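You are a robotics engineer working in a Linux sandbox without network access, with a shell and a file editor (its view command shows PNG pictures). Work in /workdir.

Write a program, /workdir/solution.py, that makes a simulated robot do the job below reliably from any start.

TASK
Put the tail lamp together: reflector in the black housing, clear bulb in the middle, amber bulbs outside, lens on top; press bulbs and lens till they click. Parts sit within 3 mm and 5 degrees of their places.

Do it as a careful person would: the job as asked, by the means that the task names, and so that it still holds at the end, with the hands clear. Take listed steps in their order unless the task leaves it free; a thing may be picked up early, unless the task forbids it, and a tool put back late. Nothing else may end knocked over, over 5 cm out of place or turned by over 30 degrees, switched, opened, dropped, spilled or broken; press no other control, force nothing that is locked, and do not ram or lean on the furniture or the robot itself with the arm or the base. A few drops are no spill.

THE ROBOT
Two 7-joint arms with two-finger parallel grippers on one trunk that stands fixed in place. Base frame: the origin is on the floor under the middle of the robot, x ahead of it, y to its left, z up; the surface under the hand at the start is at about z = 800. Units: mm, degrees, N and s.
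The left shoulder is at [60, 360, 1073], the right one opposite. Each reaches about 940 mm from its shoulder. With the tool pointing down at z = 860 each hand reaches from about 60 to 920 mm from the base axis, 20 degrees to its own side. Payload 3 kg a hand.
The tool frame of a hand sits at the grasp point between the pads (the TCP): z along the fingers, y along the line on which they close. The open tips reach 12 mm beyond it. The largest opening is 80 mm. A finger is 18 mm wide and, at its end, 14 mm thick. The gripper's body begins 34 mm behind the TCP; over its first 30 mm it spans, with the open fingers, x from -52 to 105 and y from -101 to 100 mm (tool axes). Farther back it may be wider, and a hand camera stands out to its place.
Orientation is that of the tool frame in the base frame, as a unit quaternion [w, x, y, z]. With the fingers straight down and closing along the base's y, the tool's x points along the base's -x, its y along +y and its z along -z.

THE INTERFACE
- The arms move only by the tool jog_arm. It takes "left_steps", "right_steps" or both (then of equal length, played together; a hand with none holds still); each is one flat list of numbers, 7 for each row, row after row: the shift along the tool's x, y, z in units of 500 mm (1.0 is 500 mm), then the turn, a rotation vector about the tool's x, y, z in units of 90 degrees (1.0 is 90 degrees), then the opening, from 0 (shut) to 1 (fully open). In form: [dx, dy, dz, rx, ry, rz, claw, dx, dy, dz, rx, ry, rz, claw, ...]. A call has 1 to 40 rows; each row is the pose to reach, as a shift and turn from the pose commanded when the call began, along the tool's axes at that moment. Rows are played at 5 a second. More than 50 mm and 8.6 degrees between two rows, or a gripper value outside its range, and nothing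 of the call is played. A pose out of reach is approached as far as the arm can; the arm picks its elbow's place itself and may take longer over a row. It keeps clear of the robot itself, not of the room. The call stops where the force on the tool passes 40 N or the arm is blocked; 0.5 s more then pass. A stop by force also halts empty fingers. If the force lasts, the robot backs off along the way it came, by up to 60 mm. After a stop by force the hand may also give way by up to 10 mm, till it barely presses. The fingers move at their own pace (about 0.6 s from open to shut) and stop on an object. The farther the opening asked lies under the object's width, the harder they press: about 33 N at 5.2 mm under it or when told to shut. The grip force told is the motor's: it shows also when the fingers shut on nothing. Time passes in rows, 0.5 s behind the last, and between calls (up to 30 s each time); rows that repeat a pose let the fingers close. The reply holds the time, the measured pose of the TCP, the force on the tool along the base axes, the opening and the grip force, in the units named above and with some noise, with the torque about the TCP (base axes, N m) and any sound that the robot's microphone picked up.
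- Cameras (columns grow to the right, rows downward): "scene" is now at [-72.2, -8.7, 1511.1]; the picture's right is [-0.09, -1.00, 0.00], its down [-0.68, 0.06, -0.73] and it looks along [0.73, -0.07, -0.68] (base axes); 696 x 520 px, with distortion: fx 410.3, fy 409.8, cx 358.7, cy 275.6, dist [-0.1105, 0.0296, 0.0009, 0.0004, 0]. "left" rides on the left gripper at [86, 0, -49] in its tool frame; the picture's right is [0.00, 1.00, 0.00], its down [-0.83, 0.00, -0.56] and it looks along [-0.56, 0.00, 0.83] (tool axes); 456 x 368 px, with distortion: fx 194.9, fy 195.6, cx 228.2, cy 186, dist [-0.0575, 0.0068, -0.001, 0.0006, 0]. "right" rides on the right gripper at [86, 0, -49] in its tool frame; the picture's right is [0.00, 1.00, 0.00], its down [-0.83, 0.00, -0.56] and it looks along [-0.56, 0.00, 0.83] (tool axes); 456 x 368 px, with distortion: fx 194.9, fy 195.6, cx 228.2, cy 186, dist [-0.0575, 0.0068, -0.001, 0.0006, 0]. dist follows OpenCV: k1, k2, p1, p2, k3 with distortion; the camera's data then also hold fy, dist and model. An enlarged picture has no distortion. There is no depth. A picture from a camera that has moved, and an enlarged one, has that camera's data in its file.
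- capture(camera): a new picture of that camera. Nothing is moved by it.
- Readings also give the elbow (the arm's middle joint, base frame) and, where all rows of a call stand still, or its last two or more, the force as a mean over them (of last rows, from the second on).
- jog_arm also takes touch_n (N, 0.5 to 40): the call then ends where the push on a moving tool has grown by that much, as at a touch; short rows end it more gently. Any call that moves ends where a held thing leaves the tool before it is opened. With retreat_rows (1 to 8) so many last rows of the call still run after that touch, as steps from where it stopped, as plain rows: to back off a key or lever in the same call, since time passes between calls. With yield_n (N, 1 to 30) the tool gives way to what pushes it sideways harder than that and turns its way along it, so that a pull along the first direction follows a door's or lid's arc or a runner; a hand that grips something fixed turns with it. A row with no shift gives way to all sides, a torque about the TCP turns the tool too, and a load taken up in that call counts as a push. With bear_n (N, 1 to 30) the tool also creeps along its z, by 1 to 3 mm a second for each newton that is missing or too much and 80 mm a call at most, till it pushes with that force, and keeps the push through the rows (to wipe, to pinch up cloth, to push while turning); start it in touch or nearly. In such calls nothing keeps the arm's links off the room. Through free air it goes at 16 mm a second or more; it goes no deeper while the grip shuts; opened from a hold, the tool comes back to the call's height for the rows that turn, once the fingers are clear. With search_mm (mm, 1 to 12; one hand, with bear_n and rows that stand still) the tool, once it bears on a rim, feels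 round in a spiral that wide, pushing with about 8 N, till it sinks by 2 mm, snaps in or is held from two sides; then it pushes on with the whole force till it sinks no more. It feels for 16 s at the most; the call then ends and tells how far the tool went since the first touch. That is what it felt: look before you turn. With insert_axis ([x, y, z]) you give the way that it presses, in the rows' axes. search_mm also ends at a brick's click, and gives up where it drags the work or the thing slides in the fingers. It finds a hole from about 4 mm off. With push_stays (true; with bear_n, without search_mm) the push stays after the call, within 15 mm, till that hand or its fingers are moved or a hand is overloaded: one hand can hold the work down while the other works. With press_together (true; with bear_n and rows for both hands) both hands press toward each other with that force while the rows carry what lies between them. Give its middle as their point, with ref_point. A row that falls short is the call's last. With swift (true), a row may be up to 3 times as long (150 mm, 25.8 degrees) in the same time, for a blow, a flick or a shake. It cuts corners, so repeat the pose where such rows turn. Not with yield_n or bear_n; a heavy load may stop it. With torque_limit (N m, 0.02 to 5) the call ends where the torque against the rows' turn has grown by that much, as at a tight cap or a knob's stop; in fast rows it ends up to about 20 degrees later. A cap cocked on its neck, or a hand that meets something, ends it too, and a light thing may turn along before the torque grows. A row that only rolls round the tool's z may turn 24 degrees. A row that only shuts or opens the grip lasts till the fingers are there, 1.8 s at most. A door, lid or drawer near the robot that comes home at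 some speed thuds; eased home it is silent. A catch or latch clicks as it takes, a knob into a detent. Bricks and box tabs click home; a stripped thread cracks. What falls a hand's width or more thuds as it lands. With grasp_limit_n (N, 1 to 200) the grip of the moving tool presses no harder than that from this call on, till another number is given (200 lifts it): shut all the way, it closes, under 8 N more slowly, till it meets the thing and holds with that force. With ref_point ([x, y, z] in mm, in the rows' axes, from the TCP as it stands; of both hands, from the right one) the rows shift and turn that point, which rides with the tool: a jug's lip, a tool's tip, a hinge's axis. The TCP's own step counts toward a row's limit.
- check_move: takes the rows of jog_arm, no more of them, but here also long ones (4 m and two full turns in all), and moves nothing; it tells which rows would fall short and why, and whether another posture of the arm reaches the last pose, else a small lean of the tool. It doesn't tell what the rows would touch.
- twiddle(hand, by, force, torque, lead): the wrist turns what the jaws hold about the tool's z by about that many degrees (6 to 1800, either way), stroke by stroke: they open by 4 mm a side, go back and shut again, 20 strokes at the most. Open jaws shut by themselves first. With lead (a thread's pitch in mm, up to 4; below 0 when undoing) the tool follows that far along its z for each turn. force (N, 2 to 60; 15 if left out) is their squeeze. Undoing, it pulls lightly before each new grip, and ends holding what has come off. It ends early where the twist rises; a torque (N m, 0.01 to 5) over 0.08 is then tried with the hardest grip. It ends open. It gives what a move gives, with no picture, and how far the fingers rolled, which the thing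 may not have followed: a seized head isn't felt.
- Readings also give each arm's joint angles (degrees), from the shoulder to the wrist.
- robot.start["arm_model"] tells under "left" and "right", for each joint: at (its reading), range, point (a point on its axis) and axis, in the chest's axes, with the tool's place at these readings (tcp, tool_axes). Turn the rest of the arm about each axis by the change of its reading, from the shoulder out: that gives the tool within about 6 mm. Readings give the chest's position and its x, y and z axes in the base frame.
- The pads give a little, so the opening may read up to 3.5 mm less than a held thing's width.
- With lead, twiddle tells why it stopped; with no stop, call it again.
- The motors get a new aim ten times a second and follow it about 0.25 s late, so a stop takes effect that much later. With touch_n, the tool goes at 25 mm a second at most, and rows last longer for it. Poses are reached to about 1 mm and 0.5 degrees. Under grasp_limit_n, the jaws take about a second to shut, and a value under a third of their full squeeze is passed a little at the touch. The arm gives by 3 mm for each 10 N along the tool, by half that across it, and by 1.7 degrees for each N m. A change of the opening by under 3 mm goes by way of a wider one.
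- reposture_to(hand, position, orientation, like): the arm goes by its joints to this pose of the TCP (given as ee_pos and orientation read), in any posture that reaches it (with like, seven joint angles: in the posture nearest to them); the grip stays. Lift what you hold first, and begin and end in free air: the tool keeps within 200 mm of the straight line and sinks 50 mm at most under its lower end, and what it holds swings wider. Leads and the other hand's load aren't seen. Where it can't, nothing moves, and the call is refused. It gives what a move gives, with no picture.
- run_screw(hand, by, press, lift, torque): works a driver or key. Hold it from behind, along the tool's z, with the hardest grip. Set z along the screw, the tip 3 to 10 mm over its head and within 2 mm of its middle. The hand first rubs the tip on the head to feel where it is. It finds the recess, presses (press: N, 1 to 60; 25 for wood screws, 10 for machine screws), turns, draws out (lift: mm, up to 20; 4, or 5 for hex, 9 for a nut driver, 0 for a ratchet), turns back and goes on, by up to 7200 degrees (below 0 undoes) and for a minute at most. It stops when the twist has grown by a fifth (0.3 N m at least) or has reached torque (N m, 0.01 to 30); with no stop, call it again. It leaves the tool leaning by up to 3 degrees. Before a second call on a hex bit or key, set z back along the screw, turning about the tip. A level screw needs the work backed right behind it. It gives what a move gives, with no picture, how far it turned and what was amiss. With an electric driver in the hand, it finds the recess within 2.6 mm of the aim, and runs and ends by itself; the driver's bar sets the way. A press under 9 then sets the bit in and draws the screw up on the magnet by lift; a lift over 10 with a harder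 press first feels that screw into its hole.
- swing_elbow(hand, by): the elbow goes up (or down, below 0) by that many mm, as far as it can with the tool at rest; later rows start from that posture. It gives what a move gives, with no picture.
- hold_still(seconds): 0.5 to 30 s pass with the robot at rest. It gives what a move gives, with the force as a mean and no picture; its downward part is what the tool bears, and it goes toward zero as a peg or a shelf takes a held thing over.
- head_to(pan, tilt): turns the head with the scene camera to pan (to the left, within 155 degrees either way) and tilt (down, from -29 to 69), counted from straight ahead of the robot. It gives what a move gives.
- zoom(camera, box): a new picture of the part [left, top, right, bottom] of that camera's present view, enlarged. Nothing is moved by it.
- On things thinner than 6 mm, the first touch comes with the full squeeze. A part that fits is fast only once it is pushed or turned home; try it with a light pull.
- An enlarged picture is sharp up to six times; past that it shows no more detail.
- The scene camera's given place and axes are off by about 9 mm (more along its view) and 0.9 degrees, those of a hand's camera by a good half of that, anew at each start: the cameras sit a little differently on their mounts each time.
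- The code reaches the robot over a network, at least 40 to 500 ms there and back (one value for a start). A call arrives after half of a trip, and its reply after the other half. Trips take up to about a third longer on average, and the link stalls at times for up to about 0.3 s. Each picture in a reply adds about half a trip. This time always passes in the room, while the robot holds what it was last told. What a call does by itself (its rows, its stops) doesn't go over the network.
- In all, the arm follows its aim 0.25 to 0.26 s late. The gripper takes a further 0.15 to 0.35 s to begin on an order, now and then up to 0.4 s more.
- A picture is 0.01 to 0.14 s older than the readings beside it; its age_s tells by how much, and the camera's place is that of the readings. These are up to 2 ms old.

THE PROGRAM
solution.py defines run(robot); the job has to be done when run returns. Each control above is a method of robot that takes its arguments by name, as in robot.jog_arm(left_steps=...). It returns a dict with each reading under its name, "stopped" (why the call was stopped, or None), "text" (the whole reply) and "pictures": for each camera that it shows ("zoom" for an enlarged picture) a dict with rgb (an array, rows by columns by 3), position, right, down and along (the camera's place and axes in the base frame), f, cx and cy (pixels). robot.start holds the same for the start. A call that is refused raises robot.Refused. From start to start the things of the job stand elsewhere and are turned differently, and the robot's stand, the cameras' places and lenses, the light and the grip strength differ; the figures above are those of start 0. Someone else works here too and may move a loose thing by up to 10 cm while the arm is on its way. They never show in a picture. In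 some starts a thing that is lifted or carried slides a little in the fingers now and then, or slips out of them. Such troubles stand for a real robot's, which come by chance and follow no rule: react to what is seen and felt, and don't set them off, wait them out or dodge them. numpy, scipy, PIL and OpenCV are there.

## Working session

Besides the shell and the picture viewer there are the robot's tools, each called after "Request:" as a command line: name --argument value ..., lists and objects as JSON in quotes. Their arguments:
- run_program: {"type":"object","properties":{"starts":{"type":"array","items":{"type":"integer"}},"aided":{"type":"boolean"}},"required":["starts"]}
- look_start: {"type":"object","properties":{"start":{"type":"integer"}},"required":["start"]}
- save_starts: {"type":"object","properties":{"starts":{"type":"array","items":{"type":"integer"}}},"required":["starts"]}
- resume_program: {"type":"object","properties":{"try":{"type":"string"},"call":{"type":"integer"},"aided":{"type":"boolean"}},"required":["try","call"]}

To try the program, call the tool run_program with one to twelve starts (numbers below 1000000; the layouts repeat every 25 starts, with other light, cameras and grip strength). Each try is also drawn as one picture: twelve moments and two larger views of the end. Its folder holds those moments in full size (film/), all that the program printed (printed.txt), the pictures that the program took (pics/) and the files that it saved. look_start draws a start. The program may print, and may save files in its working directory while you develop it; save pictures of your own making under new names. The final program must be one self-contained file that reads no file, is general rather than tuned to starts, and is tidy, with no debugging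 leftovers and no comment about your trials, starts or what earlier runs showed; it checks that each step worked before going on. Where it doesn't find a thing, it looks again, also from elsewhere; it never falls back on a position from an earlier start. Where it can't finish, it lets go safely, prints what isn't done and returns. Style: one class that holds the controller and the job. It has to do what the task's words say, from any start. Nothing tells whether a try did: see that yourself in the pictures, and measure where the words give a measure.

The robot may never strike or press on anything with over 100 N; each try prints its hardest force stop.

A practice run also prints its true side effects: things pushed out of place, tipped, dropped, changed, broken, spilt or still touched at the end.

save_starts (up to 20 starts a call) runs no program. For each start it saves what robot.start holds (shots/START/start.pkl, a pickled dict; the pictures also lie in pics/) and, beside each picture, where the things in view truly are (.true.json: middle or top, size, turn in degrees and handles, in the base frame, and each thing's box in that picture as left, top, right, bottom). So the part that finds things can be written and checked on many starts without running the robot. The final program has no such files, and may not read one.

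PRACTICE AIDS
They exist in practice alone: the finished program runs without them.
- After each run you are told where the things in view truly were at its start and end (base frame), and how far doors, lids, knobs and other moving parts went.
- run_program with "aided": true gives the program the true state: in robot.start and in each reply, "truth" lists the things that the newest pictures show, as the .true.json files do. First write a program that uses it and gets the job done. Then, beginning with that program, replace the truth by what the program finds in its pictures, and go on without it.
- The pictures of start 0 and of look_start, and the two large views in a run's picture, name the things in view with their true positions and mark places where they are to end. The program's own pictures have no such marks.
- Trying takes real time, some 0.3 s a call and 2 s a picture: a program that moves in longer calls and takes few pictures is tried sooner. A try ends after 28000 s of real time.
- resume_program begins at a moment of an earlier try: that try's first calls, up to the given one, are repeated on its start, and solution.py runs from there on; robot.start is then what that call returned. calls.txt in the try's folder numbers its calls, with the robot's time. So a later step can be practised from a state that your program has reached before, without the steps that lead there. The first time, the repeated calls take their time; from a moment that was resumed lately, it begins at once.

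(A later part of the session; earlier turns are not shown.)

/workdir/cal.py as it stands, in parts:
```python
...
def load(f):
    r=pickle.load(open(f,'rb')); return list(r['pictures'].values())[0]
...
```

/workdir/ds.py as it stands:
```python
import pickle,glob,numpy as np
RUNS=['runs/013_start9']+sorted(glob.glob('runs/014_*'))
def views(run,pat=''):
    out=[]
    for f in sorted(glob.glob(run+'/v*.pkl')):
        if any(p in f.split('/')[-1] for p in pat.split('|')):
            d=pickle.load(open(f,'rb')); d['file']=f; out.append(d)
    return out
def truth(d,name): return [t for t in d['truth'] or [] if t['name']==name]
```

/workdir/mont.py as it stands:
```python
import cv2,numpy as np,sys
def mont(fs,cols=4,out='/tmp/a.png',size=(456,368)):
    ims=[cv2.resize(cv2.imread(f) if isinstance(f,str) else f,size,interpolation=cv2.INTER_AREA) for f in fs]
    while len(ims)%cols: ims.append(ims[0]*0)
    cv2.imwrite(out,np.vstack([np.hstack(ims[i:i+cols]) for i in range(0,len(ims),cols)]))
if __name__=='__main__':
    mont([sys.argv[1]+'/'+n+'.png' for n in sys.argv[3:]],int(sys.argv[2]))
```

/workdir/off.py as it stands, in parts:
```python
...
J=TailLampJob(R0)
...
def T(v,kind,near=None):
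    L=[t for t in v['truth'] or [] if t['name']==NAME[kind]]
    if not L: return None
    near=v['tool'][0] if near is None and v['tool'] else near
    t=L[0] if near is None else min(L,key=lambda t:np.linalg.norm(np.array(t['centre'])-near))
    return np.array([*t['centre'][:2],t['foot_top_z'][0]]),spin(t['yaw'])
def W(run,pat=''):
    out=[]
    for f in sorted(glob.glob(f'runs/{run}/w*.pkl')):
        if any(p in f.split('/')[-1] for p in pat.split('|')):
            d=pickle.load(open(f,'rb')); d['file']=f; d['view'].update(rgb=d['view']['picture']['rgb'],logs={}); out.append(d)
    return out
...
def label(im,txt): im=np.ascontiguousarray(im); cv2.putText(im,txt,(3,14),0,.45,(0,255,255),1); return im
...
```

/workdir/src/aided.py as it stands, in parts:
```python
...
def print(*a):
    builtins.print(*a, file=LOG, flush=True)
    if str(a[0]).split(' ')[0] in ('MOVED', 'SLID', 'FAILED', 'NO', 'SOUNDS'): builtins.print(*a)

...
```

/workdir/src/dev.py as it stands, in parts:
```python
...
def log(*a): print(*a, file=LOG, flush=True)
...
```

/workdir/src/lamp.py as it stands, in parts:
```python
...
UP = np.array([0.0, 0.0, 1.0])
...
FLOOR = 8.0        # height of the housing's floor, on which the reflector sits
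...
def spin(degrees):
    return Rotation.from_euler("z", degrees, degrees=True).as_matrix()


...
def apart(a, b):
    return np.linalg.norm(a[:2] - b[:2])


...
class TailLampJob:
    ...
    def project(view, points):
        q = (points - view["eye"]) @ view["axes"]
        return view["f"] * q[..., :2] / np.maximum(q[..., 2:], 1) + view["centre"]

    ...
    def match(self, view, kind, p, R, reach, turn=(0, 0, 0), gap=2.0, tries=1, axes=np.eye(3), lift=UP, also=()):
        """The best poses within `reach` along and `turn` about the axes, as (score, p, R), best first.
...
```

View /tmp/a.png

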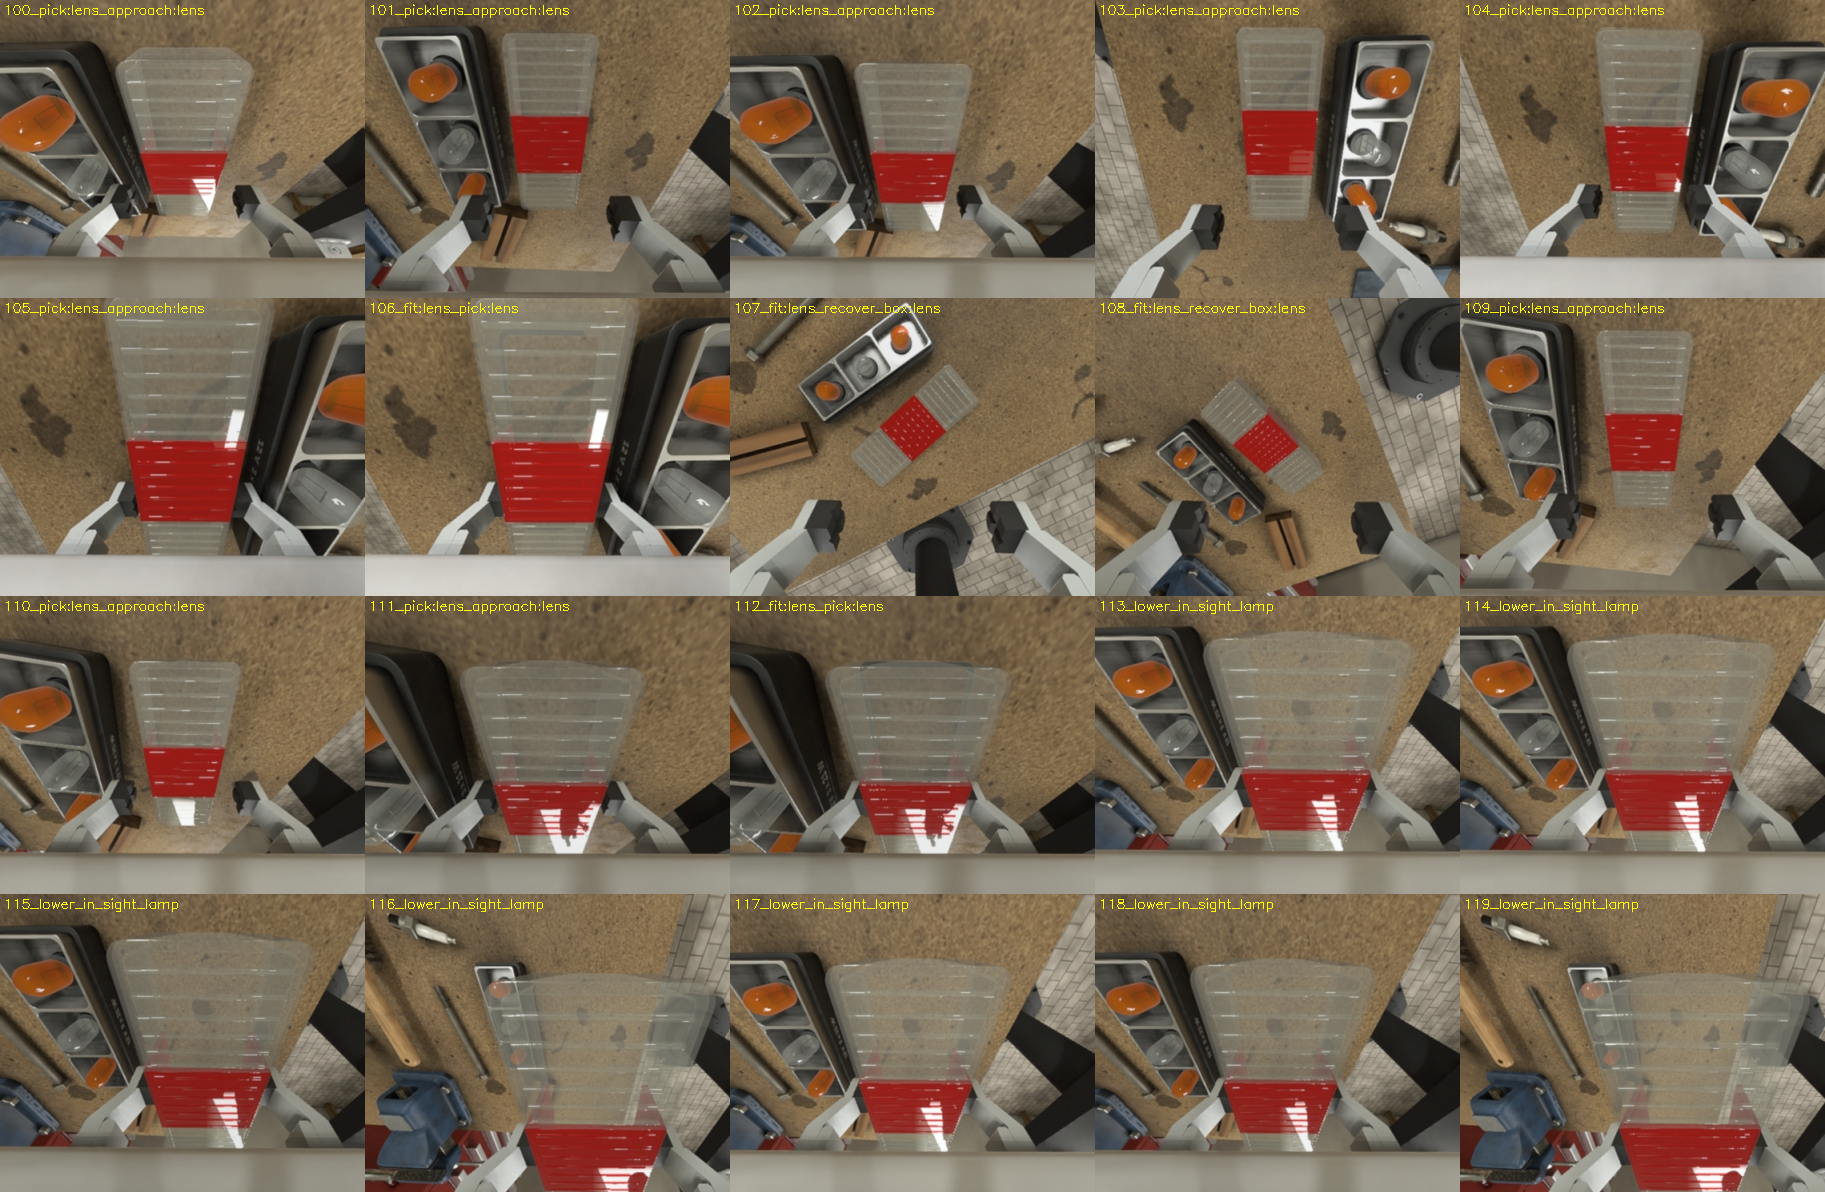

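```bash
cd /workdir && for r in 035_start250 035_start253 035_start264; do echo $r; cat runs/$r/printed.txt | cut -c1-1500; done; grep -n "DROP" runs/035_start253/log.txt; awk 'NR>=140 && NR<=260' runs/035_start253/log.txt | grep -v match | cut -c1-210
```

```text
035_start250
The tail lamp is together.
['search reflector', 'DROP reflector leg1 0.3', 'found [652. -88. 820.] tilt 15 T([654.0, -86.0, 833.0], 15)', 'transfer reflector p0 w49 moved 115', 'found [677.  28. 800.] tilt 0 T([678.0, 27.0, 813.0], 0)', 'DROP reflector leg1 0.7', 'found [ 669. -105.  822.] tilt 17 T([671.0, -103.0, 835.0], 17)', 'transfer reflector p0 w49 moved 130', 'found [674.  28. 800.] tilt 0 T([674.0, 27.0, 813.0], 0)', 'DROP lens leg0 0.8', 'found [ 619. -176.  800.] tilt 0 T([619.0, -177.0, 815.0], 0)', 'DROP lens leg0 0.7', 'found [ 623. -161.  800.] tilt 0 T([623.0, -162.0, 815.0], 0)'] t=563 cpu=114 pics=103
035_start253
Stopped: the reflector part could not be picked. Not fitted: reflector, clear, amber, amber, lens
['DROP reflector leg1 1.0', 'found [722. -63. 831.] tilt 12 T([723.0, -61.0, 839.0], 12)', 'transfer reflector p0 w49 moved 173', 'found [637.  87. 799.] tilt 0 T([636.0, 88.0, 813.0], 0)', 'DROP reflector leg1 0.8', 'found [700. -58. 822.] tilt 37 T([707.0, -56.0, 835.0], 38)', 'transfer reflector p0 w49 moved 1', 'found [727. -59. 799.] tilt 0 T([726.0, -58.0, 813.0], 0)'] t=352 cpu=85 pics=56
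035_start264
Stopped: the reflector part could not be picked. Not fitted: reflector, clear, amber, amber, lens
['DROP reflector leg1 0.8', 'found [720. -95. 800.] tilt 0 T([720.0, -94.0, 813.0], 0)'] t=189 cpu=39 pics=45
143:#### DROP reflector 43
222:#### DROP reflector 87
    72.8 r  [696.6, -57.7, 885.4] F [0.1, 0.2, -0.2] M [-0.03, 0.0, -0.03] op 48.6 19.5 q47 89.4 -52.0   
    74.3 r  [754.9, -69.6, 885.1] F [0.0, -0.2, -0.4] M [-0.02, -0.01, 0.0] op 68.4 0.1 q47 72.2 -54.9   
    77.6 r  [754.8, -69.5, 885.4] F [-0.6, 0.0, 0.4] M [0.01, 0.01, -0.01] op 0.0 24.8 q47 72.3 -54.9   
#### DROP reflector 43
< lower_in False
    79.2 r  [754.8, -69.5, 885.4] F [0.3, -0.7, 0.1] M [0.02, 0.01, 0.0] op 62.8 0.2 q47 72.3 -54.9   
> sits_in_lamp (reflector 0)
    80.3 r  [755.4, -69.5, 899.7] F [-0.3, -0.6, 0.8] M [0.0, 0.0, 0.01] op 62.8 0.2 q47 71.7 -54.9   
    81.6 r  [756.8, -69.4, 923.0] F [0.6, 0.3, 0.1] M [0.0, -0.01, 0.02] op 62.8 0.0 q47 70.5 -54.9   
    pic 19 fit:reflector_sits_in_lamp:reflector
< sits_in_lamp False
> recover_box (reflector [755.36 -69.65 861.87] yaw78.5)
    87.2 r  [745.6, -67.6, 997.1] F [0.5, 1.1, -0.8] M [0.03, -0.02, 0.03] op 62.8 0.0 q47 90.6 -118.8   
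    pic 20 fit:reflector_recover_box:reflector
    91.1 r  [744.2, -105.2, 992.1] F [0.2, -0.4, -0.1] M [0.01, 0.02, -0.02] op 62.8 0.2 q47 67.4 -48.5   
    pic 21 fit:reflector_recover_box:reflector
> sight_box (reflector [755.36 -69.65 861.87] yaw78.5)
< sight_box ([721.73 -63.4  830.57] yaw75.6)
   TRUTH [([723.0, -61.0, 839.0], 12)]
> grip_fallen (reflector [721.73 -63.4  830.57] yaw75.6 0)
< grip_fallen [723.85 -63.5  852.34  76.07   0.     0.  ]
> transfer (reflector [723.85 -63.5  852.34  76.07   0.     0.  ] [636.43  85.48 820.77  95.02   0.     0.  ] 49)
    113.7 r  [744.2, -105.3, 992.2] F [0.0, -0.2, -0.8] M [0.02, -0.01, 0.0] op 67.7 0.0 q47 67.5 -48.7   
    115.2 r  [723.9, -63.3, 902.7] F [0.2, 0.4, -0.1] M [0.01, 0.01, -0.03] op 64.7 0.0 q47 81.0 -50.8   
    117.6 r {'touch_n': 3} [723.4, -64.1, 866.6] F [0.1, -0.4, -0.2] M [0.01, -0.01, 0.04] op 64.7 0.0 q47 81.8 -51.0   
    119.5 r {'touch_n': 3} [723.7, -63.0, 851.6] F [0.3, 0.1, 0.2] M [-0.02, 0.01, 0.02] op 64.7 0.0 q47 81.5 -50.9   
    120.7 r {'touch_n': 3} [723.7, -63.0, 851.7] F [-0.4, 0.5, -0.3] M [0.0, -0.01, -0.02] op 64.7 0.0 q47 81.5 -50.9   
    121.8 r {'touch_n': 3} [723.6, -64.3, 852.6] F [0.3, 1.0, 0.4] M [0.02, -0.03, 0.0] op 64.7 0.1 q47 81.7 -51.0   
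    122.9 r {'touch_n': 3} [723.9, -63.1, 852.5] F [0.0, 0.4, 0.6] M [-0.02, 0.0, 0.0] op 64.7 0.0 q47 81.5 -50.9   
    124.6 r {'grasp_limit_n': 20} [723.9, -63.5, 852.4] F [-0.1, 0.8, 0.5] M [0.04, 0.0, 0.02] op 50.2 18.9 q47 82.1 -50.7   
    127.2 r  [723.8, -63.2, 912.1] F [0.6, -0.5, -0.4] M [-0.04, 0.01, 0.0] op 50.2 18.5 q47 81.5 -50.7   
    129.9 r  [636.9, 85.7, 900.4] F [0.1, 0.9, -0.7] M [-0.02, -0.01, 0.01] op 50.2 18.1 q47 80.8 -53.5   
    133.0 r {'touch_n': 3} [635.6, 85.7, 845.4] F [-0.1, 0.8, 0.2] M [0.01, 0.02, -0.05] op 50.2 18.6 q47 81.3 -53.7   
    136.7 r {'touch_n': 1.5} [635.8, 85.7, 832.4] F [-0.2, -0.1, 0.3] M [0.01, 0.0, 0.0] op 50.2 18.7 q47 81.2 -53.7 stopped in row 15 (right hand): the forc  
    138.3 r  [635.7, 85.7, 832.5] F [0.5, -0.3, 0.1] M [0.01, -0.03, 0.0] op 54.0 0.1 q47 81.2 -53.7   
    139.8 r  [635.7, 85.8, 832.5] F [0.6, 0.4, 0.9] M [-0.01, -0.01, 0.01] op 62.6 0.1 q47 81.2 -53.7   
    142.3 r  [636.0, 84.8, 939.4] F [0.2, 0.1, -0.1] M [0.01, 0.01, -0.03] op 62.6 0.0 q47 80.2 -54.1   
< transfer [635.8  85.7 832.4]
    145.6 r  [626.8, 84.5, 996.4] F [0.1, -0.5, -0.2] M [0.0, 0.0, 0.0] op 62.6 0.1 q47 97.4 -116.3   
    pic 22 fit:reflector_recover_box:reflector
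    149.5 r  [633.5, 49.5, 992.0] F [0.4, 1.0, 0.2] M [0.03, 0.0, 0.02] op 62.6 0.0 q47 77.7 -46.1   
    pic 23 fit:reflector_recover_box:reflector
> sight_box (reflector [635.8  85.7 832.4] yaw94.9)
< sight_box ([637.07  87.05 798.77] yaw94.4)
   TRUTH [([636.0, 88.0, 813.0], 0)]
< recover_box True
> pick (reflector 0)
> plan (reflector 0)
< plan (right 94.44 0 78.72)
    152.8 r  [633.4, 49.6, 992.1] F [0.2, -0.7, -0.4] M [0.0, -0.01, 0.0] op 64.9 0.1 q47 77.7 -46.2   
> approach (reflector 94.44 0 0)
    154.3 r  [636.9, 86.9, 900.4] F [0.8, 0.1, -0.7] M [-0.06, -0.02, 0.02] op 64.9 0.0 q47 80.4 -53.3   
    pic 24 pick:reflector_approach:reflector
    156.5 r  [635.8, 87.6, 852.8] F [-0.5, -0.1, 0.2] M [-0.02, 0.01, 0.01] op 64.9 0.0 q47 80.9 -53.3   
    pic 25 pick:reflector_approach:reflector
    159.4 r {'touch_n': 4} [636.5, 87.5, 823.2] F [0.7, 0.5, -0.7] M [0.0, -0.01, 0.03] op 64.9 0.0 q47 80.3 -53.1   
    160.5 r {'touch_n': 4} [636.3, 87.5, 822.2] F [0.3, -0.1, -0.4] M [0.01, -0.01, -0.02] op 64.9 0.1 q47 80.2 -53.1   
    161.6 r {'touch_n': 4} [636.4, 87.5, 822.3] F [0.0, -1.1, 0.6] M [-0.02, -0.01, 0.01] op 64.9 0.0 q47 80.2 -53.1   
    162.7 r {'touch_n': 4} [636.3, 86.8, 823.5] F [-0.3, -0.2, 0.4] M [0.0, -0.02, 0.01] op 64.9 0.1 q47 80.0 -53.0   
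    pic 26 pick:reflector_approach:reflector
< approach True
    165.3 r {'grasp_limit_n': 20} [636.3, 86.7, 823.3] F [-0.5, 0.1, 0.1] M [0.01, -0.02, 0.03] op 48.9 19.4 q47 80.1 -53.0   
    pic 27 fit:reflector_pick:reflector
   held [-0.7  -0.06 24.53] yaw94.4 94.51267175149117
> lower_in (0)
    167.7 r  [635.7, 87.0, 887.6] F [0.8, 0.3, 0.2] M [0.01, -0.02, -0.02] op 48.9 19.1 q47 80.5 -53.1   
    169.8 r  [654.4, -50.8, 889.0] F [-0.3, -0.4, 0.0] M [-0.01, 0.04, 0.0] op 48.9 19.5 q47 98.7 -49.2   
    171.1 r  [680.4, -56.1, 888.9] F [0.0, 0.4, -0.5] M [0.03, 0.01, -0.02] op 48.9 18.8 q47 92.8 -50.8   
    172.6 r  [738.5, -67.2, 889.0] F [0.2, 0.3, -0.5] M [0.0, -0.01, 0.0] op 68.5 0.1 q47 76.7 -53.8   
    176.1 r  [738.5, -67.1, 889.3] F [0.7, -0.1, -0.2] M [-0.02, 0.0, 0.01] op 0.0 24.9 q47 76.8 -53.8   
#### DROP reflector 87
< lower_in False
    177.6 r  [738.5, -67.1, 889.2] F [0.2, 0.1, 0.6] M [-0.01, 0.0, -0.01] op 63.3 0.1 q47 76.8 -53.8   
> sits_in_lamp (reflector 0)
    178.8 r  [739.0, -67.3, 901.6] F [0.6, -0.1, 0.5] M [-0.02, -0.01, -0.02] op 63.3 0.1 q47 76.5 -53.9   
    180.1 r  [756.9, -70.1, 924.8] F [-0.7, 0.0, -0.9] M [0.02, 0.0, -0.03] op 63.3 0.1 q47 69.5 -54.8   
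    pic 28 fit:reflector_sits_in_lamp:reflector
< sits_in_lamp False
> recover_box (reflector [738.63 -66.6  864.77] yaw79.0)
    185.7 r  [729.8, -63.8, 996.7] F [0.1, 0.1, 0.5] M [-0.01, 0.01, 0.01] op 63.3 0.0 q47 94.5 -117.7   
    pic 29 fit:reflector_recover_box:reflector
    189.5 r  [727.7, -101.4, 992.6] F [0.2, 0.8, -0.3] M [0.01, 0.0, 0.0] op 63.3 0.1 q47 73.3 -48.3   
    pic 30 fit:reflector_recover_box:reflector
> sight_box (reflector [738.63 -66.6  864.77] yaw79.0)
< sight_box ([699.55 -57.55 822.28] yaw79.2)
   TRUTH [([707.0, -56.0, 835.0], 38)]
> grip_fallen (reflector [699.55 -57.55 822.28] yaw79.2 0)
< grip_fallen [705.51 -56.94 842.29  85.01   0.     0.  ]
> transfer (reflector [705.51 -56.94 842.29  85.01   0.     0.  ] [636.43  85.48 820.77  95.02   0.     0.  ] 49)
    211.4 r  [727.7, -101.4, 992.6] F [0.2, -0.8, -0.2] M [0.0, 0.0, 0.02] op 65.1 0.1 q47 73.3 -48.3   
    212.9 r  [704.7, -57.1, 899.5] F [0.0, 0.6, 0.1] M [0.0, 0.02, -0.03] op 65.1 0.1 q47 86.0 -57.3   
    215.5 r {'touch_n': 3} [705.9, -56.9, 857.8] F [-1.1, 1.0, 1.1] M [-0.03, -0.02, 0.02] op 65.1 0.0 q47 86.3 -57.1   
    217.6 r {'touch_n': 3} [705.8, -57.0, 843.4] F [0.3, -0.3, 0.2] M [-0.02, 0.05, -0.02] op 65.1 0.1 q47 86.2 -57.9 stopped in row 6 (right hand): the force  
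    218.7 r  [705.7, -56.0, 844.2] F [-0.4, 0.0, -0.4] M [-0.01, 0.0, -0.02] op 65.1 0.0 q47 86.1 -57.8   
    221.8 r {'grasp_limit_n': 20} [705.5, -56.0, 844.1] F [-0.1, 0.3, 0.3] M [0.02, 0.04, -0.01] op 0.2 3.5 q47 86.1 -57.8   
    223.3 r  [705.5, -56.0, 844.1] F [0.3, 0.1, 0.9] M [-0.02, 0.0, 0.01] op 54.2 0.1 q47 86.1 -57.8   
    224.6 r  [705.5, -56.0, 844.1] F [0.1, 0.1, -0.5] M [0.0, -0.04, 0.01] op 63.3 0.1 q47 86.1 -57.8   
    226.9 r  [705.8, -57.5, 940.4] F [-0.3, -0.4, -0.1] M [-0.03, -0.02, 0.02] op 63.3 0.0 q47 85.0 -58.0   
< transfer [705.5 -56.  844.1]
    230.2 r  [695.8, -53.8, 996.6] F [-0.3, 0.0, -0.8] M [0.0, 0.04, 0.02] op 63.3 0.1 q47 101.4 -116.6   
    pic 31 fit:reflector_recover_box:reflector
    234.1 r  [695.9, -91.3, 992.4] F [0.0, -0.7, -0.1] M [-0.01, -0.01, 0.0] op 63.3 0.0 q47 83.0 -47.2   
    pic 32 fit:reflector_recover_box:reflector
> sight_box (reflector [705.5 -56.  844.1] yaw84.7)
< sight_box ([726.71 -59.43 798.77] yaw80.5)
```

```bash
cd /workdir && for r in runs/0{18,19,20,21,29,34}_*; do if grep -q "left the tool" $r/log.txt 2>/dev/null; then echo "== $r"; grep -B3 -A1 "left the tool" $r/log.txt | cut -c1-150; fi; done | head -150
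```

```text
== runs/018_start201
    274.1 r  [586.6, -258.2, 889.9] F [-0.2, -0.1, -0.4] M [0.03, 0.01, 0.03] op 57.7 18.3 q47 130.1 -95.2   
> sight_lamp (0)
    275.1 r  [586.8, -256.9, 900.1] F [0.6, -0.1, 0.1] M [0.03, 0.01, 0.02] op 57.7 18.2 q47 129.9 -94.7   
    277.4 r  [575.7, -213.2, 928.5] F [-0.1, -0.1, 0.5] M [-0.02, -0.01, -0.01] op 27.6 0.2 q47 129.5 -71.2 stopped in row 4 (right hand): the held th
< lower_in False
== runs/018_start212
    88.9 r  [646.0, 32.2, 888.5] F [-1.1, 0.2, -0.6] M [0.0, -0.02, 0.01] op 48.6 17.0 q47 88.9 -51.5   
> sight_lamp (0)
    90.3 r  [645.7, 30.7, 899.3] F [0.2, -0.6, -0.3] M [0.0, -0.01, -0.03] op 44.8 0.1 q47 89.0 -51.5   
    91.6 r  [645.9, 30.2, 899.4] F [-0.2, -0.5, 0.1] M [0.04, 0.02, 0.01] op 21.2 0.1 q47 88.9 -51.6 stopped in row 1 (right hand): the held thing lef
< lower_in False
--
> lower_in (0)
    117.3 r  [621.9, 33.1, 890.3] F [0.3, 0.0, 0.3] M [-0.03, -0.01, 0.05] op 44.4 0.1 q47 94.2 -52.3   
> sight_lamp (0)
    118.5 r  [621.8, 33.1, 890.0] F [-1.4, -0.3, 0.0] M [0.02, 0.0, 0.0] op 28.4 0.1 q47 94.3 -52.2 stopped in row 1 (right hand): the held thing left
< lower_in False
--
      match reflector (12, 2, 10) (0.51 [ 605.35 -113.43  904.82] yaw72.2) tilt0.5 []
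< slid False
    307.1 r  [724.9, -150.4, 898.7] F [-0.3, -0.7, 0.1] M [0.0, -0.02, 0.02] op 48.3 17.0 q47 92.8 -59.1   
    309.9 r {'touch_n': 4} [727.2, -150.2, 868.4] F [0.6, 0.3, 0.7] M [-0.01, -0.02, 0.03] op 36.6 0.1 q47 92.4 -60.3 stopped in row 4 (right hand): t
    311.8 r  [727.0, -150.0, 900.7] F [-0.2, 0.9, 0.3] M [0.02, -0.05, -0.03] op 0.0 34.3 q47 92.3 -59.8   
== runs/018_start213
      match reflector (12, 2, 10) (0.52 [ 637.72 -136.17  903.68] yaw88.1) tilt2.3 []
< slid True
   held [-2.91  0.56 35.21] yaw88.1
    200.2 r  [693.3, -137.4, 920.2] F [1.7, 0.4, -0.5] M [-0.05, 0.05, 0.0] op 30.9 0.0 q47 96.2 -59.6 stopped in row 4 (right hand): the held thing l
< lower_in False
== runs/019_start212
   held [ 0.7  0.3 24.6] yaw83.8 83.97377373042444
> lower_in (0)
> sight_lamp (0)
    77.6 r  [646.3, 33.3, 899.6] F [-0.8, 0.1, -0.5] M [0.0, 0.01, 0.01] op 24.8 0.0 q47 88.2 -50.8 stopped in row 7 (right hand): the held thing left
< lower_in False
--
   held [-0.71  0.69 24.2 ] yaw75.4 75.69696685769534
> lower_in (0)
> sight_lamp (0)
    184.2 r  [654.4, 27.9, 899.4] F [-0.9, -0.3, 0.4] M [0.0, 0.0, 0.06] op 28.5 0.1 q47 86.9 -43.2 stopped in row 7 (right hand): the held thing left
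< lower_in False
== runs/020_start212
   held [-0.22  1.18 24.  ] yaw84.2 84.45
> lower_in (0)
> sight_lamp (0)
    80.7 r  [645.5, 32.0, 898.0] F [0.3, 0.5, 0.9] M [0.0, -0.03, 0.01] op 25.7 0.0 q47 89.1 -55.2 stopped in row 7 (right hand): the held thing left 
< lower_in False
== runs/020_start219
   held [-0.1  -0.49 20.79] yaw94.0 93.646875
> lower_in (0)
> sight_lamp (0)
    311.8 r  [620.4, -37.6, 894.3] F [-0.8, -0.1, 0.5] M [0.01, -0.02, -0.02] op 35.2 0.1 q47 105.2 -64.3 stopped in row 7 (right hand): the held thin
< lower_in False
== runs/020_start220
   held [-0.19  0.93 20.45] yaw82.3 82.41486815517771
> lower_in (0)
> sight_lamp (0)
    311.0 r  [638.5, -270.1, 898.2] F [-0.7, -0.6, 0.5] M [0.02, -0.01, 0.0] op 27.9 0.0 q47 119.6 -76.8 stopped in row 7 (right hand): the held thing
< lower_in False
== runs/034_start245
> lower_in (0)
> sight_lamp (0)
    64.5 r  [600.0, -83.6, 898.5] F [0.4, 0.7, 0.3] M [-0.03, 0.01, -0.02] op 48.9 17.7 q47 114.9 -63.5   
    67.2 r  [612.8, -257.2, 927.5] F [-1.0, 0.5, 0.7] M [-0.03, 0.02, -0.03] op 28.6 0.0 q47 124.3 -86.4 stopped in row 9 (right hand): the held thing
< lower_in False
```

```bash
cd /workdir && python - <<'E'
from off import *
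ims=[]
for run,pat in (('035_start253','w028|w029|w030|w031|w032'),('035_start264','w018|w019|w020|w021|w022'),('035_start245','w08|w09')):
    for d in W(run,pat):
        if run.endswith('245') and 'recover' not in d['file']: continue
        ims.append(label(cv2.resize(d['view']['rgb'][...,::-1].copy(),(456,368)),run[-3:]+' '+d['file'].split('/')[-1][1:-4]))
mont(ims,4,size=(456,368),out='/tmp/a.png')
E
python - <<'E'
import re,glob,numpy as np
for kind in ('housing','reflector'):
  for grp,pat in (('v4','/workdir/runs/0[23][0-49]_*/log.txt'),('low','/workdir/runs/035_*/log.txt')):
    S=[];F=[];N=[]
    for f in glob.glob(pat):
        L=open(f).read().split('\n')
        for i,l in enumerate(L):
            if 'pic' in l and l.endswith('lower_in_sight_lamp'):
                m=re.match(r'\s+match %s \(135, 135, 0\) \(([\d.]+) .*tilt0.0 \[(.*)\]'%kind,L[i+1])
                if m:
                    S.append(float(m[1])); F+= [float(x) for x in m[2].split(',') if x][:1]
                    m=re.match(r'\s+match %s \(6, 6, 0\) \(([\d.]+) '%kind,L[i+2])
                    if m: N.append(float(m[1]))
    print(kind,grp,len(S),'best',np.percentile(S,[0,2,10,50,90]).round(2),'narrow',np.percentile(N,[0,2,10,50,90]).round(2),'runner',np.percentile(F,[50,90,98,100]).round(2))
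E
```

```text
housing v4 39 best [0.53 0.64 0.67 0.69 0.71] narrow [0.06 0.52 0.67 0.69 0.71] runner [0.42 0.42 0.44 0.44]
housing low 2 best [0.68 0.68 0.68 0.68 0.69] narrow [0.68 0.68 0.68 0.68 0.69] runner [0.41 0.43 0.43 0.43]
reflector v4 68 best [0.1  0.12 0.26 0.69 0.71] narrow [0.45 0.47 0.63 0.69 0.71] runner [0.42 0.47 0.48 0.48]
reflector low 14 best [0.16 0.16 0.16 0.38 0.69] narrow [0.28 0.28 0.29 0.51 0.69] runner [0.16 0.43 0.45 0.46]
```

View /tmp/a.png

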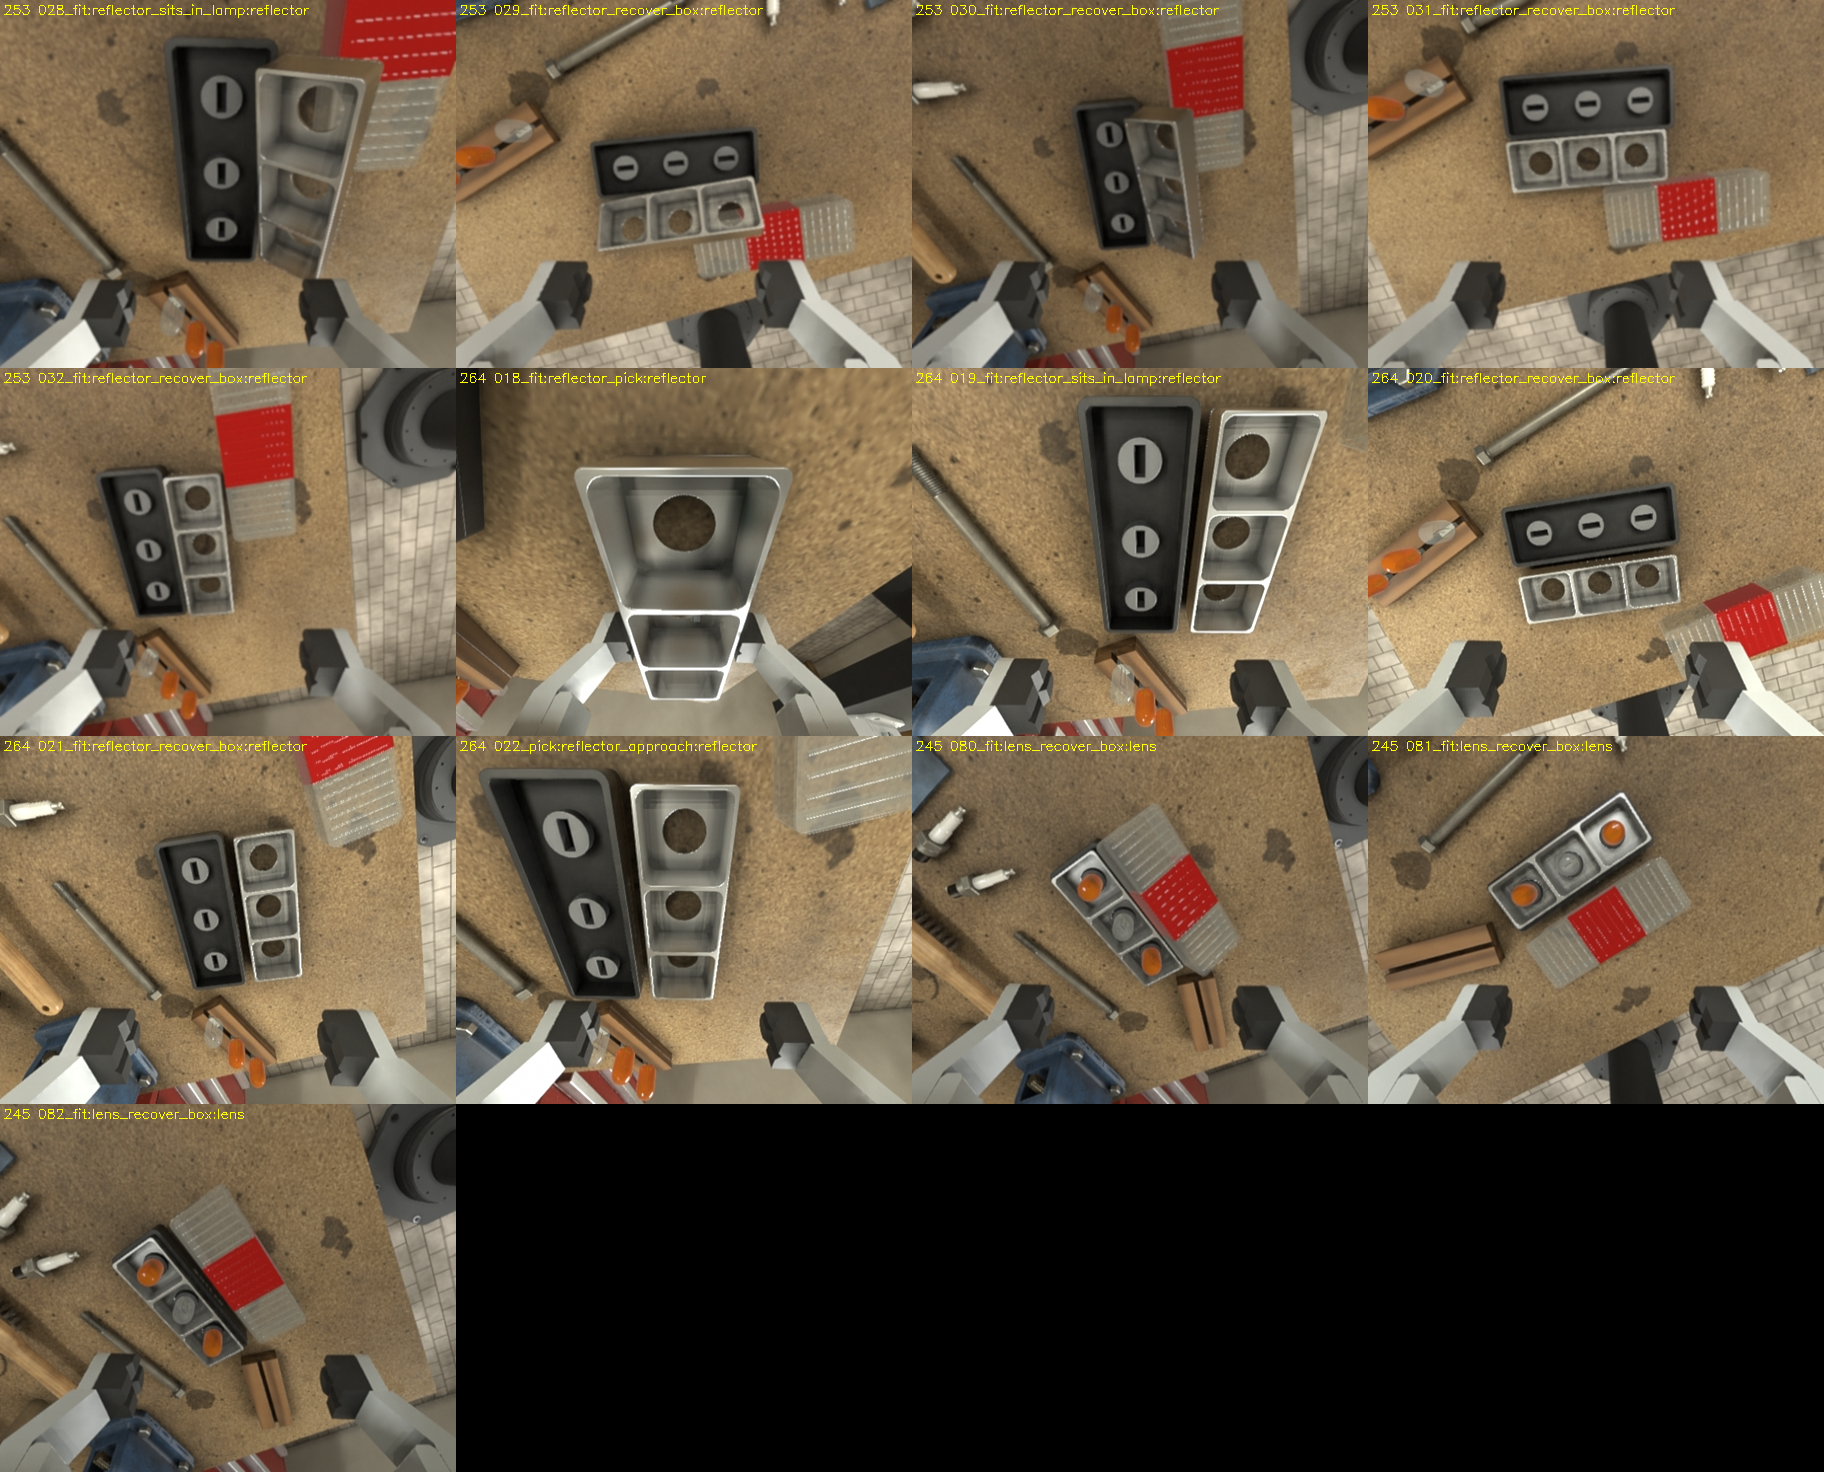

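```bash
cd /workdir && cat > t30.py <<'E'
from off import *
import random
# coarse search for the lamp with the reflector in it
S=J.shapes
outer=S['housing'][:40].copy(); outer[:,2]-=FLOOR
def variant(b):
    r=S['reflector'].copy(); r[:60,9]=b
    return np.vstack([outer,r])
S['lampA']=variant(2.5); S['lampB']=variant(9)
files=[f for f in sorted(glob.glob('runs/0[23]*/w*.pkl')) if any(k in f for k in('sight_lamp','search:lamp','survey:lamp'))]
random.seed(1); res={}
for f in files:
    d=pickle.load(open(f,'rb'))
    if not d['fitted'] or not d['truth']: continue
    d['view'].update(rgb=d['view']['picture']['rgb'],logs={}); v=d['view']
    t=T(d,'housing')
    if t is None: continue
    tp=np.r_[t[0][:2],d['table'][d['hand']]+FLOOR]
    u=J.project(v,tp+26*UP); h,w=v['rgb'].shape[:2]
    if not(0<u[0]<w and 0<u[1]<h): continue
    grp='scene' if d['hand']=='scene' else ('lens' if d['held'] and d['held']['kind']=='lens' else 'bulb')
    if grp=='bulb' and random.random()>.3: continue
    p=tp+np.r_[np.random.default_rng(len(f)+int(tp[0]*10)).uniform(-60,60,2),0]
    out=[]
    for k in ('reflector','lampA','lampB'):
        F=J.match(v,k,p,spin(90),(135,135,0),(0,0,90),gap=6 if grp=='scene' else 4.5,tries=5)
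        ok=apart(F[0][1],tp)<(25 if grp=='scene' else 4)
        out.append((F[0][0] if ok else -F[0][0], max([x[0] for x in F if apart(x[1],tp)>25],default=0)))
    res.setdefault(grp,[]).append(out)
    if grp!='bulb': print(f[5:45],grp,np.round(out,2).ravel(),flush=True)
for g,r in res.items():
    r=np.array(r); print(g,len(r),'found',(r[:,:,0]>0).mean(0),'min/10/50',np.percentile(r[:,:,0],[0,10,50],axis=0),'false max',r[:,:,1].max(0))
E
time python t30.py
```

```text
020_start205/w062_lower_in_sight_lamp.pk lens [-0.15  0.15 -0.19  0.11 -0.13  0.13]
020_start212/w068_lower_in_sight_lamp.pk lens [ 0.69  0.13 -0.12  0.12 -0.1   0.1 ]
020_start217/w060_lower_in_sight_lamp.pk lens [ 0.7   0.32 -0.17  0.1   0.56  0.39]
020_start218/w073_lower_in_sight_lamp.pk lens [-0.16  0.16 -0.15  0.08 -0.13  0.13]
020_start219/w075_lower_in_sight_lamp.pk lens [ 0.69  0.45 -0.15  0.08  0.53  0.11]
020_start220/w067_lower_in_sight_lamp.pk lens [0.66 0.19 0.29 0.1  0.51 0.07]
020_start221/w068_lower_in_sight_lamp.pk lens [-0.17  0.17 -0.1   0.09 -0.13  0.13]
020_start222/w063_lower_in_sight_lamp.pk lens [-0.15  0.15 -0.11  0.11  0.51  0.15]
020_start223/w071_lower_in_sight_lamp.pk lens [-0.25  0.25 -0.11  0.08 -0.12  0.1 ]
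020_start224/w085_lower_in_sight_lamp.pk lens [ 0.63  0.13 -0.11  0.08 -0.13  0.13]
024_start212/w073_lower_in_sight_lamp.pk lens [-0.16  0.16 -0.11  0.09  0.09  0.08]
024_start218/w060_lower_in_sight_lamp.pk lens [-0.12  0.12 -0.13  0.13 -0.16  0.16]
024_start223/w068_lower_in_sight_lamp.pk lens [-0.26  0.26 -0.13  0.08 -0.2   0.2 ]
024_start224/w060_lower_in_sight_lamp.pk lens [-0.37  0.37  0.11  0.08 -0.13  0.13]
025_start217/w073_lower_in_sight_lamp.pk lens [0.7  0.3  0.56 0.12 0.56 0.38]
025_start222/w062_lower_in_sight_lamp.pk lens [ 0.65  0.29 -0.17  0.1   0.51  0.15]
025_start223/w068_lower_in_sight_lamp.pk lens [-0.14  0.14 -0.14  0.06 -0.09  0.09]
026_start214/w080_lower_in_sight_lamp.pk lens [ 0.73  0.46 -0.22  0.12  0.58  0.15]
026_start218/w097_lower_in_sight_lamp.pk lens [-0.17  0.17 -0.15  0.09 -0.16  0.16]
026_start222/w073_lower_in_sight_lamp.pk lens [ 0.64  0.3  -0.17  0.09  0.51  0.25]
026_start222/w093_lower_in_sight_lamp.pk lens [ 0.64  0.3  -0.24  0.12  0.49  0.14]
026_start222/w100_lower_in_sight_lamp.pk lens [ 0.64  0.42 -0.12  0.12  0.52  0.24]
032_start243/w078_lower_in_sight_lamp.pk lens [ 0.69  0.31 -0.2   0.08  0.54  0.25]
034_start241/w085_lower_in_sight_lamp.pk lens [ 0.61  0.19 -0.16  0.1  -0.12  0.1 ]
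035_start245/w113_lower_in_sight_lamp.pk lens [-0.12  0.12 -0.13  0.13 -0.13  0.13]
035_start245/w114_lower_in_sight_lamp.pk lens [-0.12  0.12 -0.13  0.13 -0.12  0.12]
035_start245/w115_lower_in_sight_lamp.pk lens [-0.13  0.13 -0.12  0.12 -0.13  0.13]
035_start245/w116_lower_in_sight_lamp.pk lens [0.38 0.11 0.34 0.17 0.34 0.16]
035_start245/w117_lower_in_sight_lamp.pk lens [-0.12  0.12 -0.13  0.13 -0.14  0.14]
035_start245/w118_lower_in_sight_lamp.pk lens [-0.11  0.11 -0.13  0.13 -0.14  0.14]
035_start245/w119_lower_in_sight_lamp.pk lens [0.4  0.19 0.35 0.14 0.35 0.13]
035_start245/w120_sight_lamp_search:lamp lens [ 0.4   0.16 -0.18  0.1   0.37  0.13]
035_start245/w121_sight_lamp_search:lamp lens [-0.18  0.18 -0.18  0.18 -0.18  0.18]
035_start245/w122_search:lamp_survey:lam scene [ 0.54  0.26 -0.12  0.12 -0.12  0.12]
035_start245/w124_search:lamp_survey:lam scene [ 0.58  0.27 -0.1   0.1  -0.16  0.16]
035_start245/w126_sight_lamp_search:lamp lens [-0.24  0.13 -0.35  0.35 -0.21  0.16]
035_start245/w129_sight_lamp_search:lamp lens [ 0.35  0.14 -0.1   0.1   0.29  0.15]
035_start245/w130_sight_lamp_search:lamp lens [-0.15  0.15 -0.17  0.16 -0.17  0.17]
035_start250/w100_lower_in_sight_lamp.pk lens [ 0.65  0.22  0.14  0.13 -0.26  0.26]
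bulb 23 found [1. 1. 1.] min/10/50 [[0.64 0.57 0.57]
 [0.65 0.58 0.58]
 [0.69 0.61 0.61]] false max [0.48 0.4  0.41]
lens 37 found [0.49 0.16 0.43] min/10/50 [[-0.37 -0.35 -0.26]
 [-0.2  -0.19 -0.17]
 [-0.11 -0.13 -0.12]] false max [0.46 0.35 0.39]
scene 2 found [1. 0. 0.] min/10/50 [[ 0.54 -0.12 -0.16]
 [ 0.55 -0.12 -0.15]
 [ 0.56 -0.11 -0.14]] false max [0.27 0.12 0.16]
real	4m1.010s
user	4m3.863s
sys	0m39.794s
```

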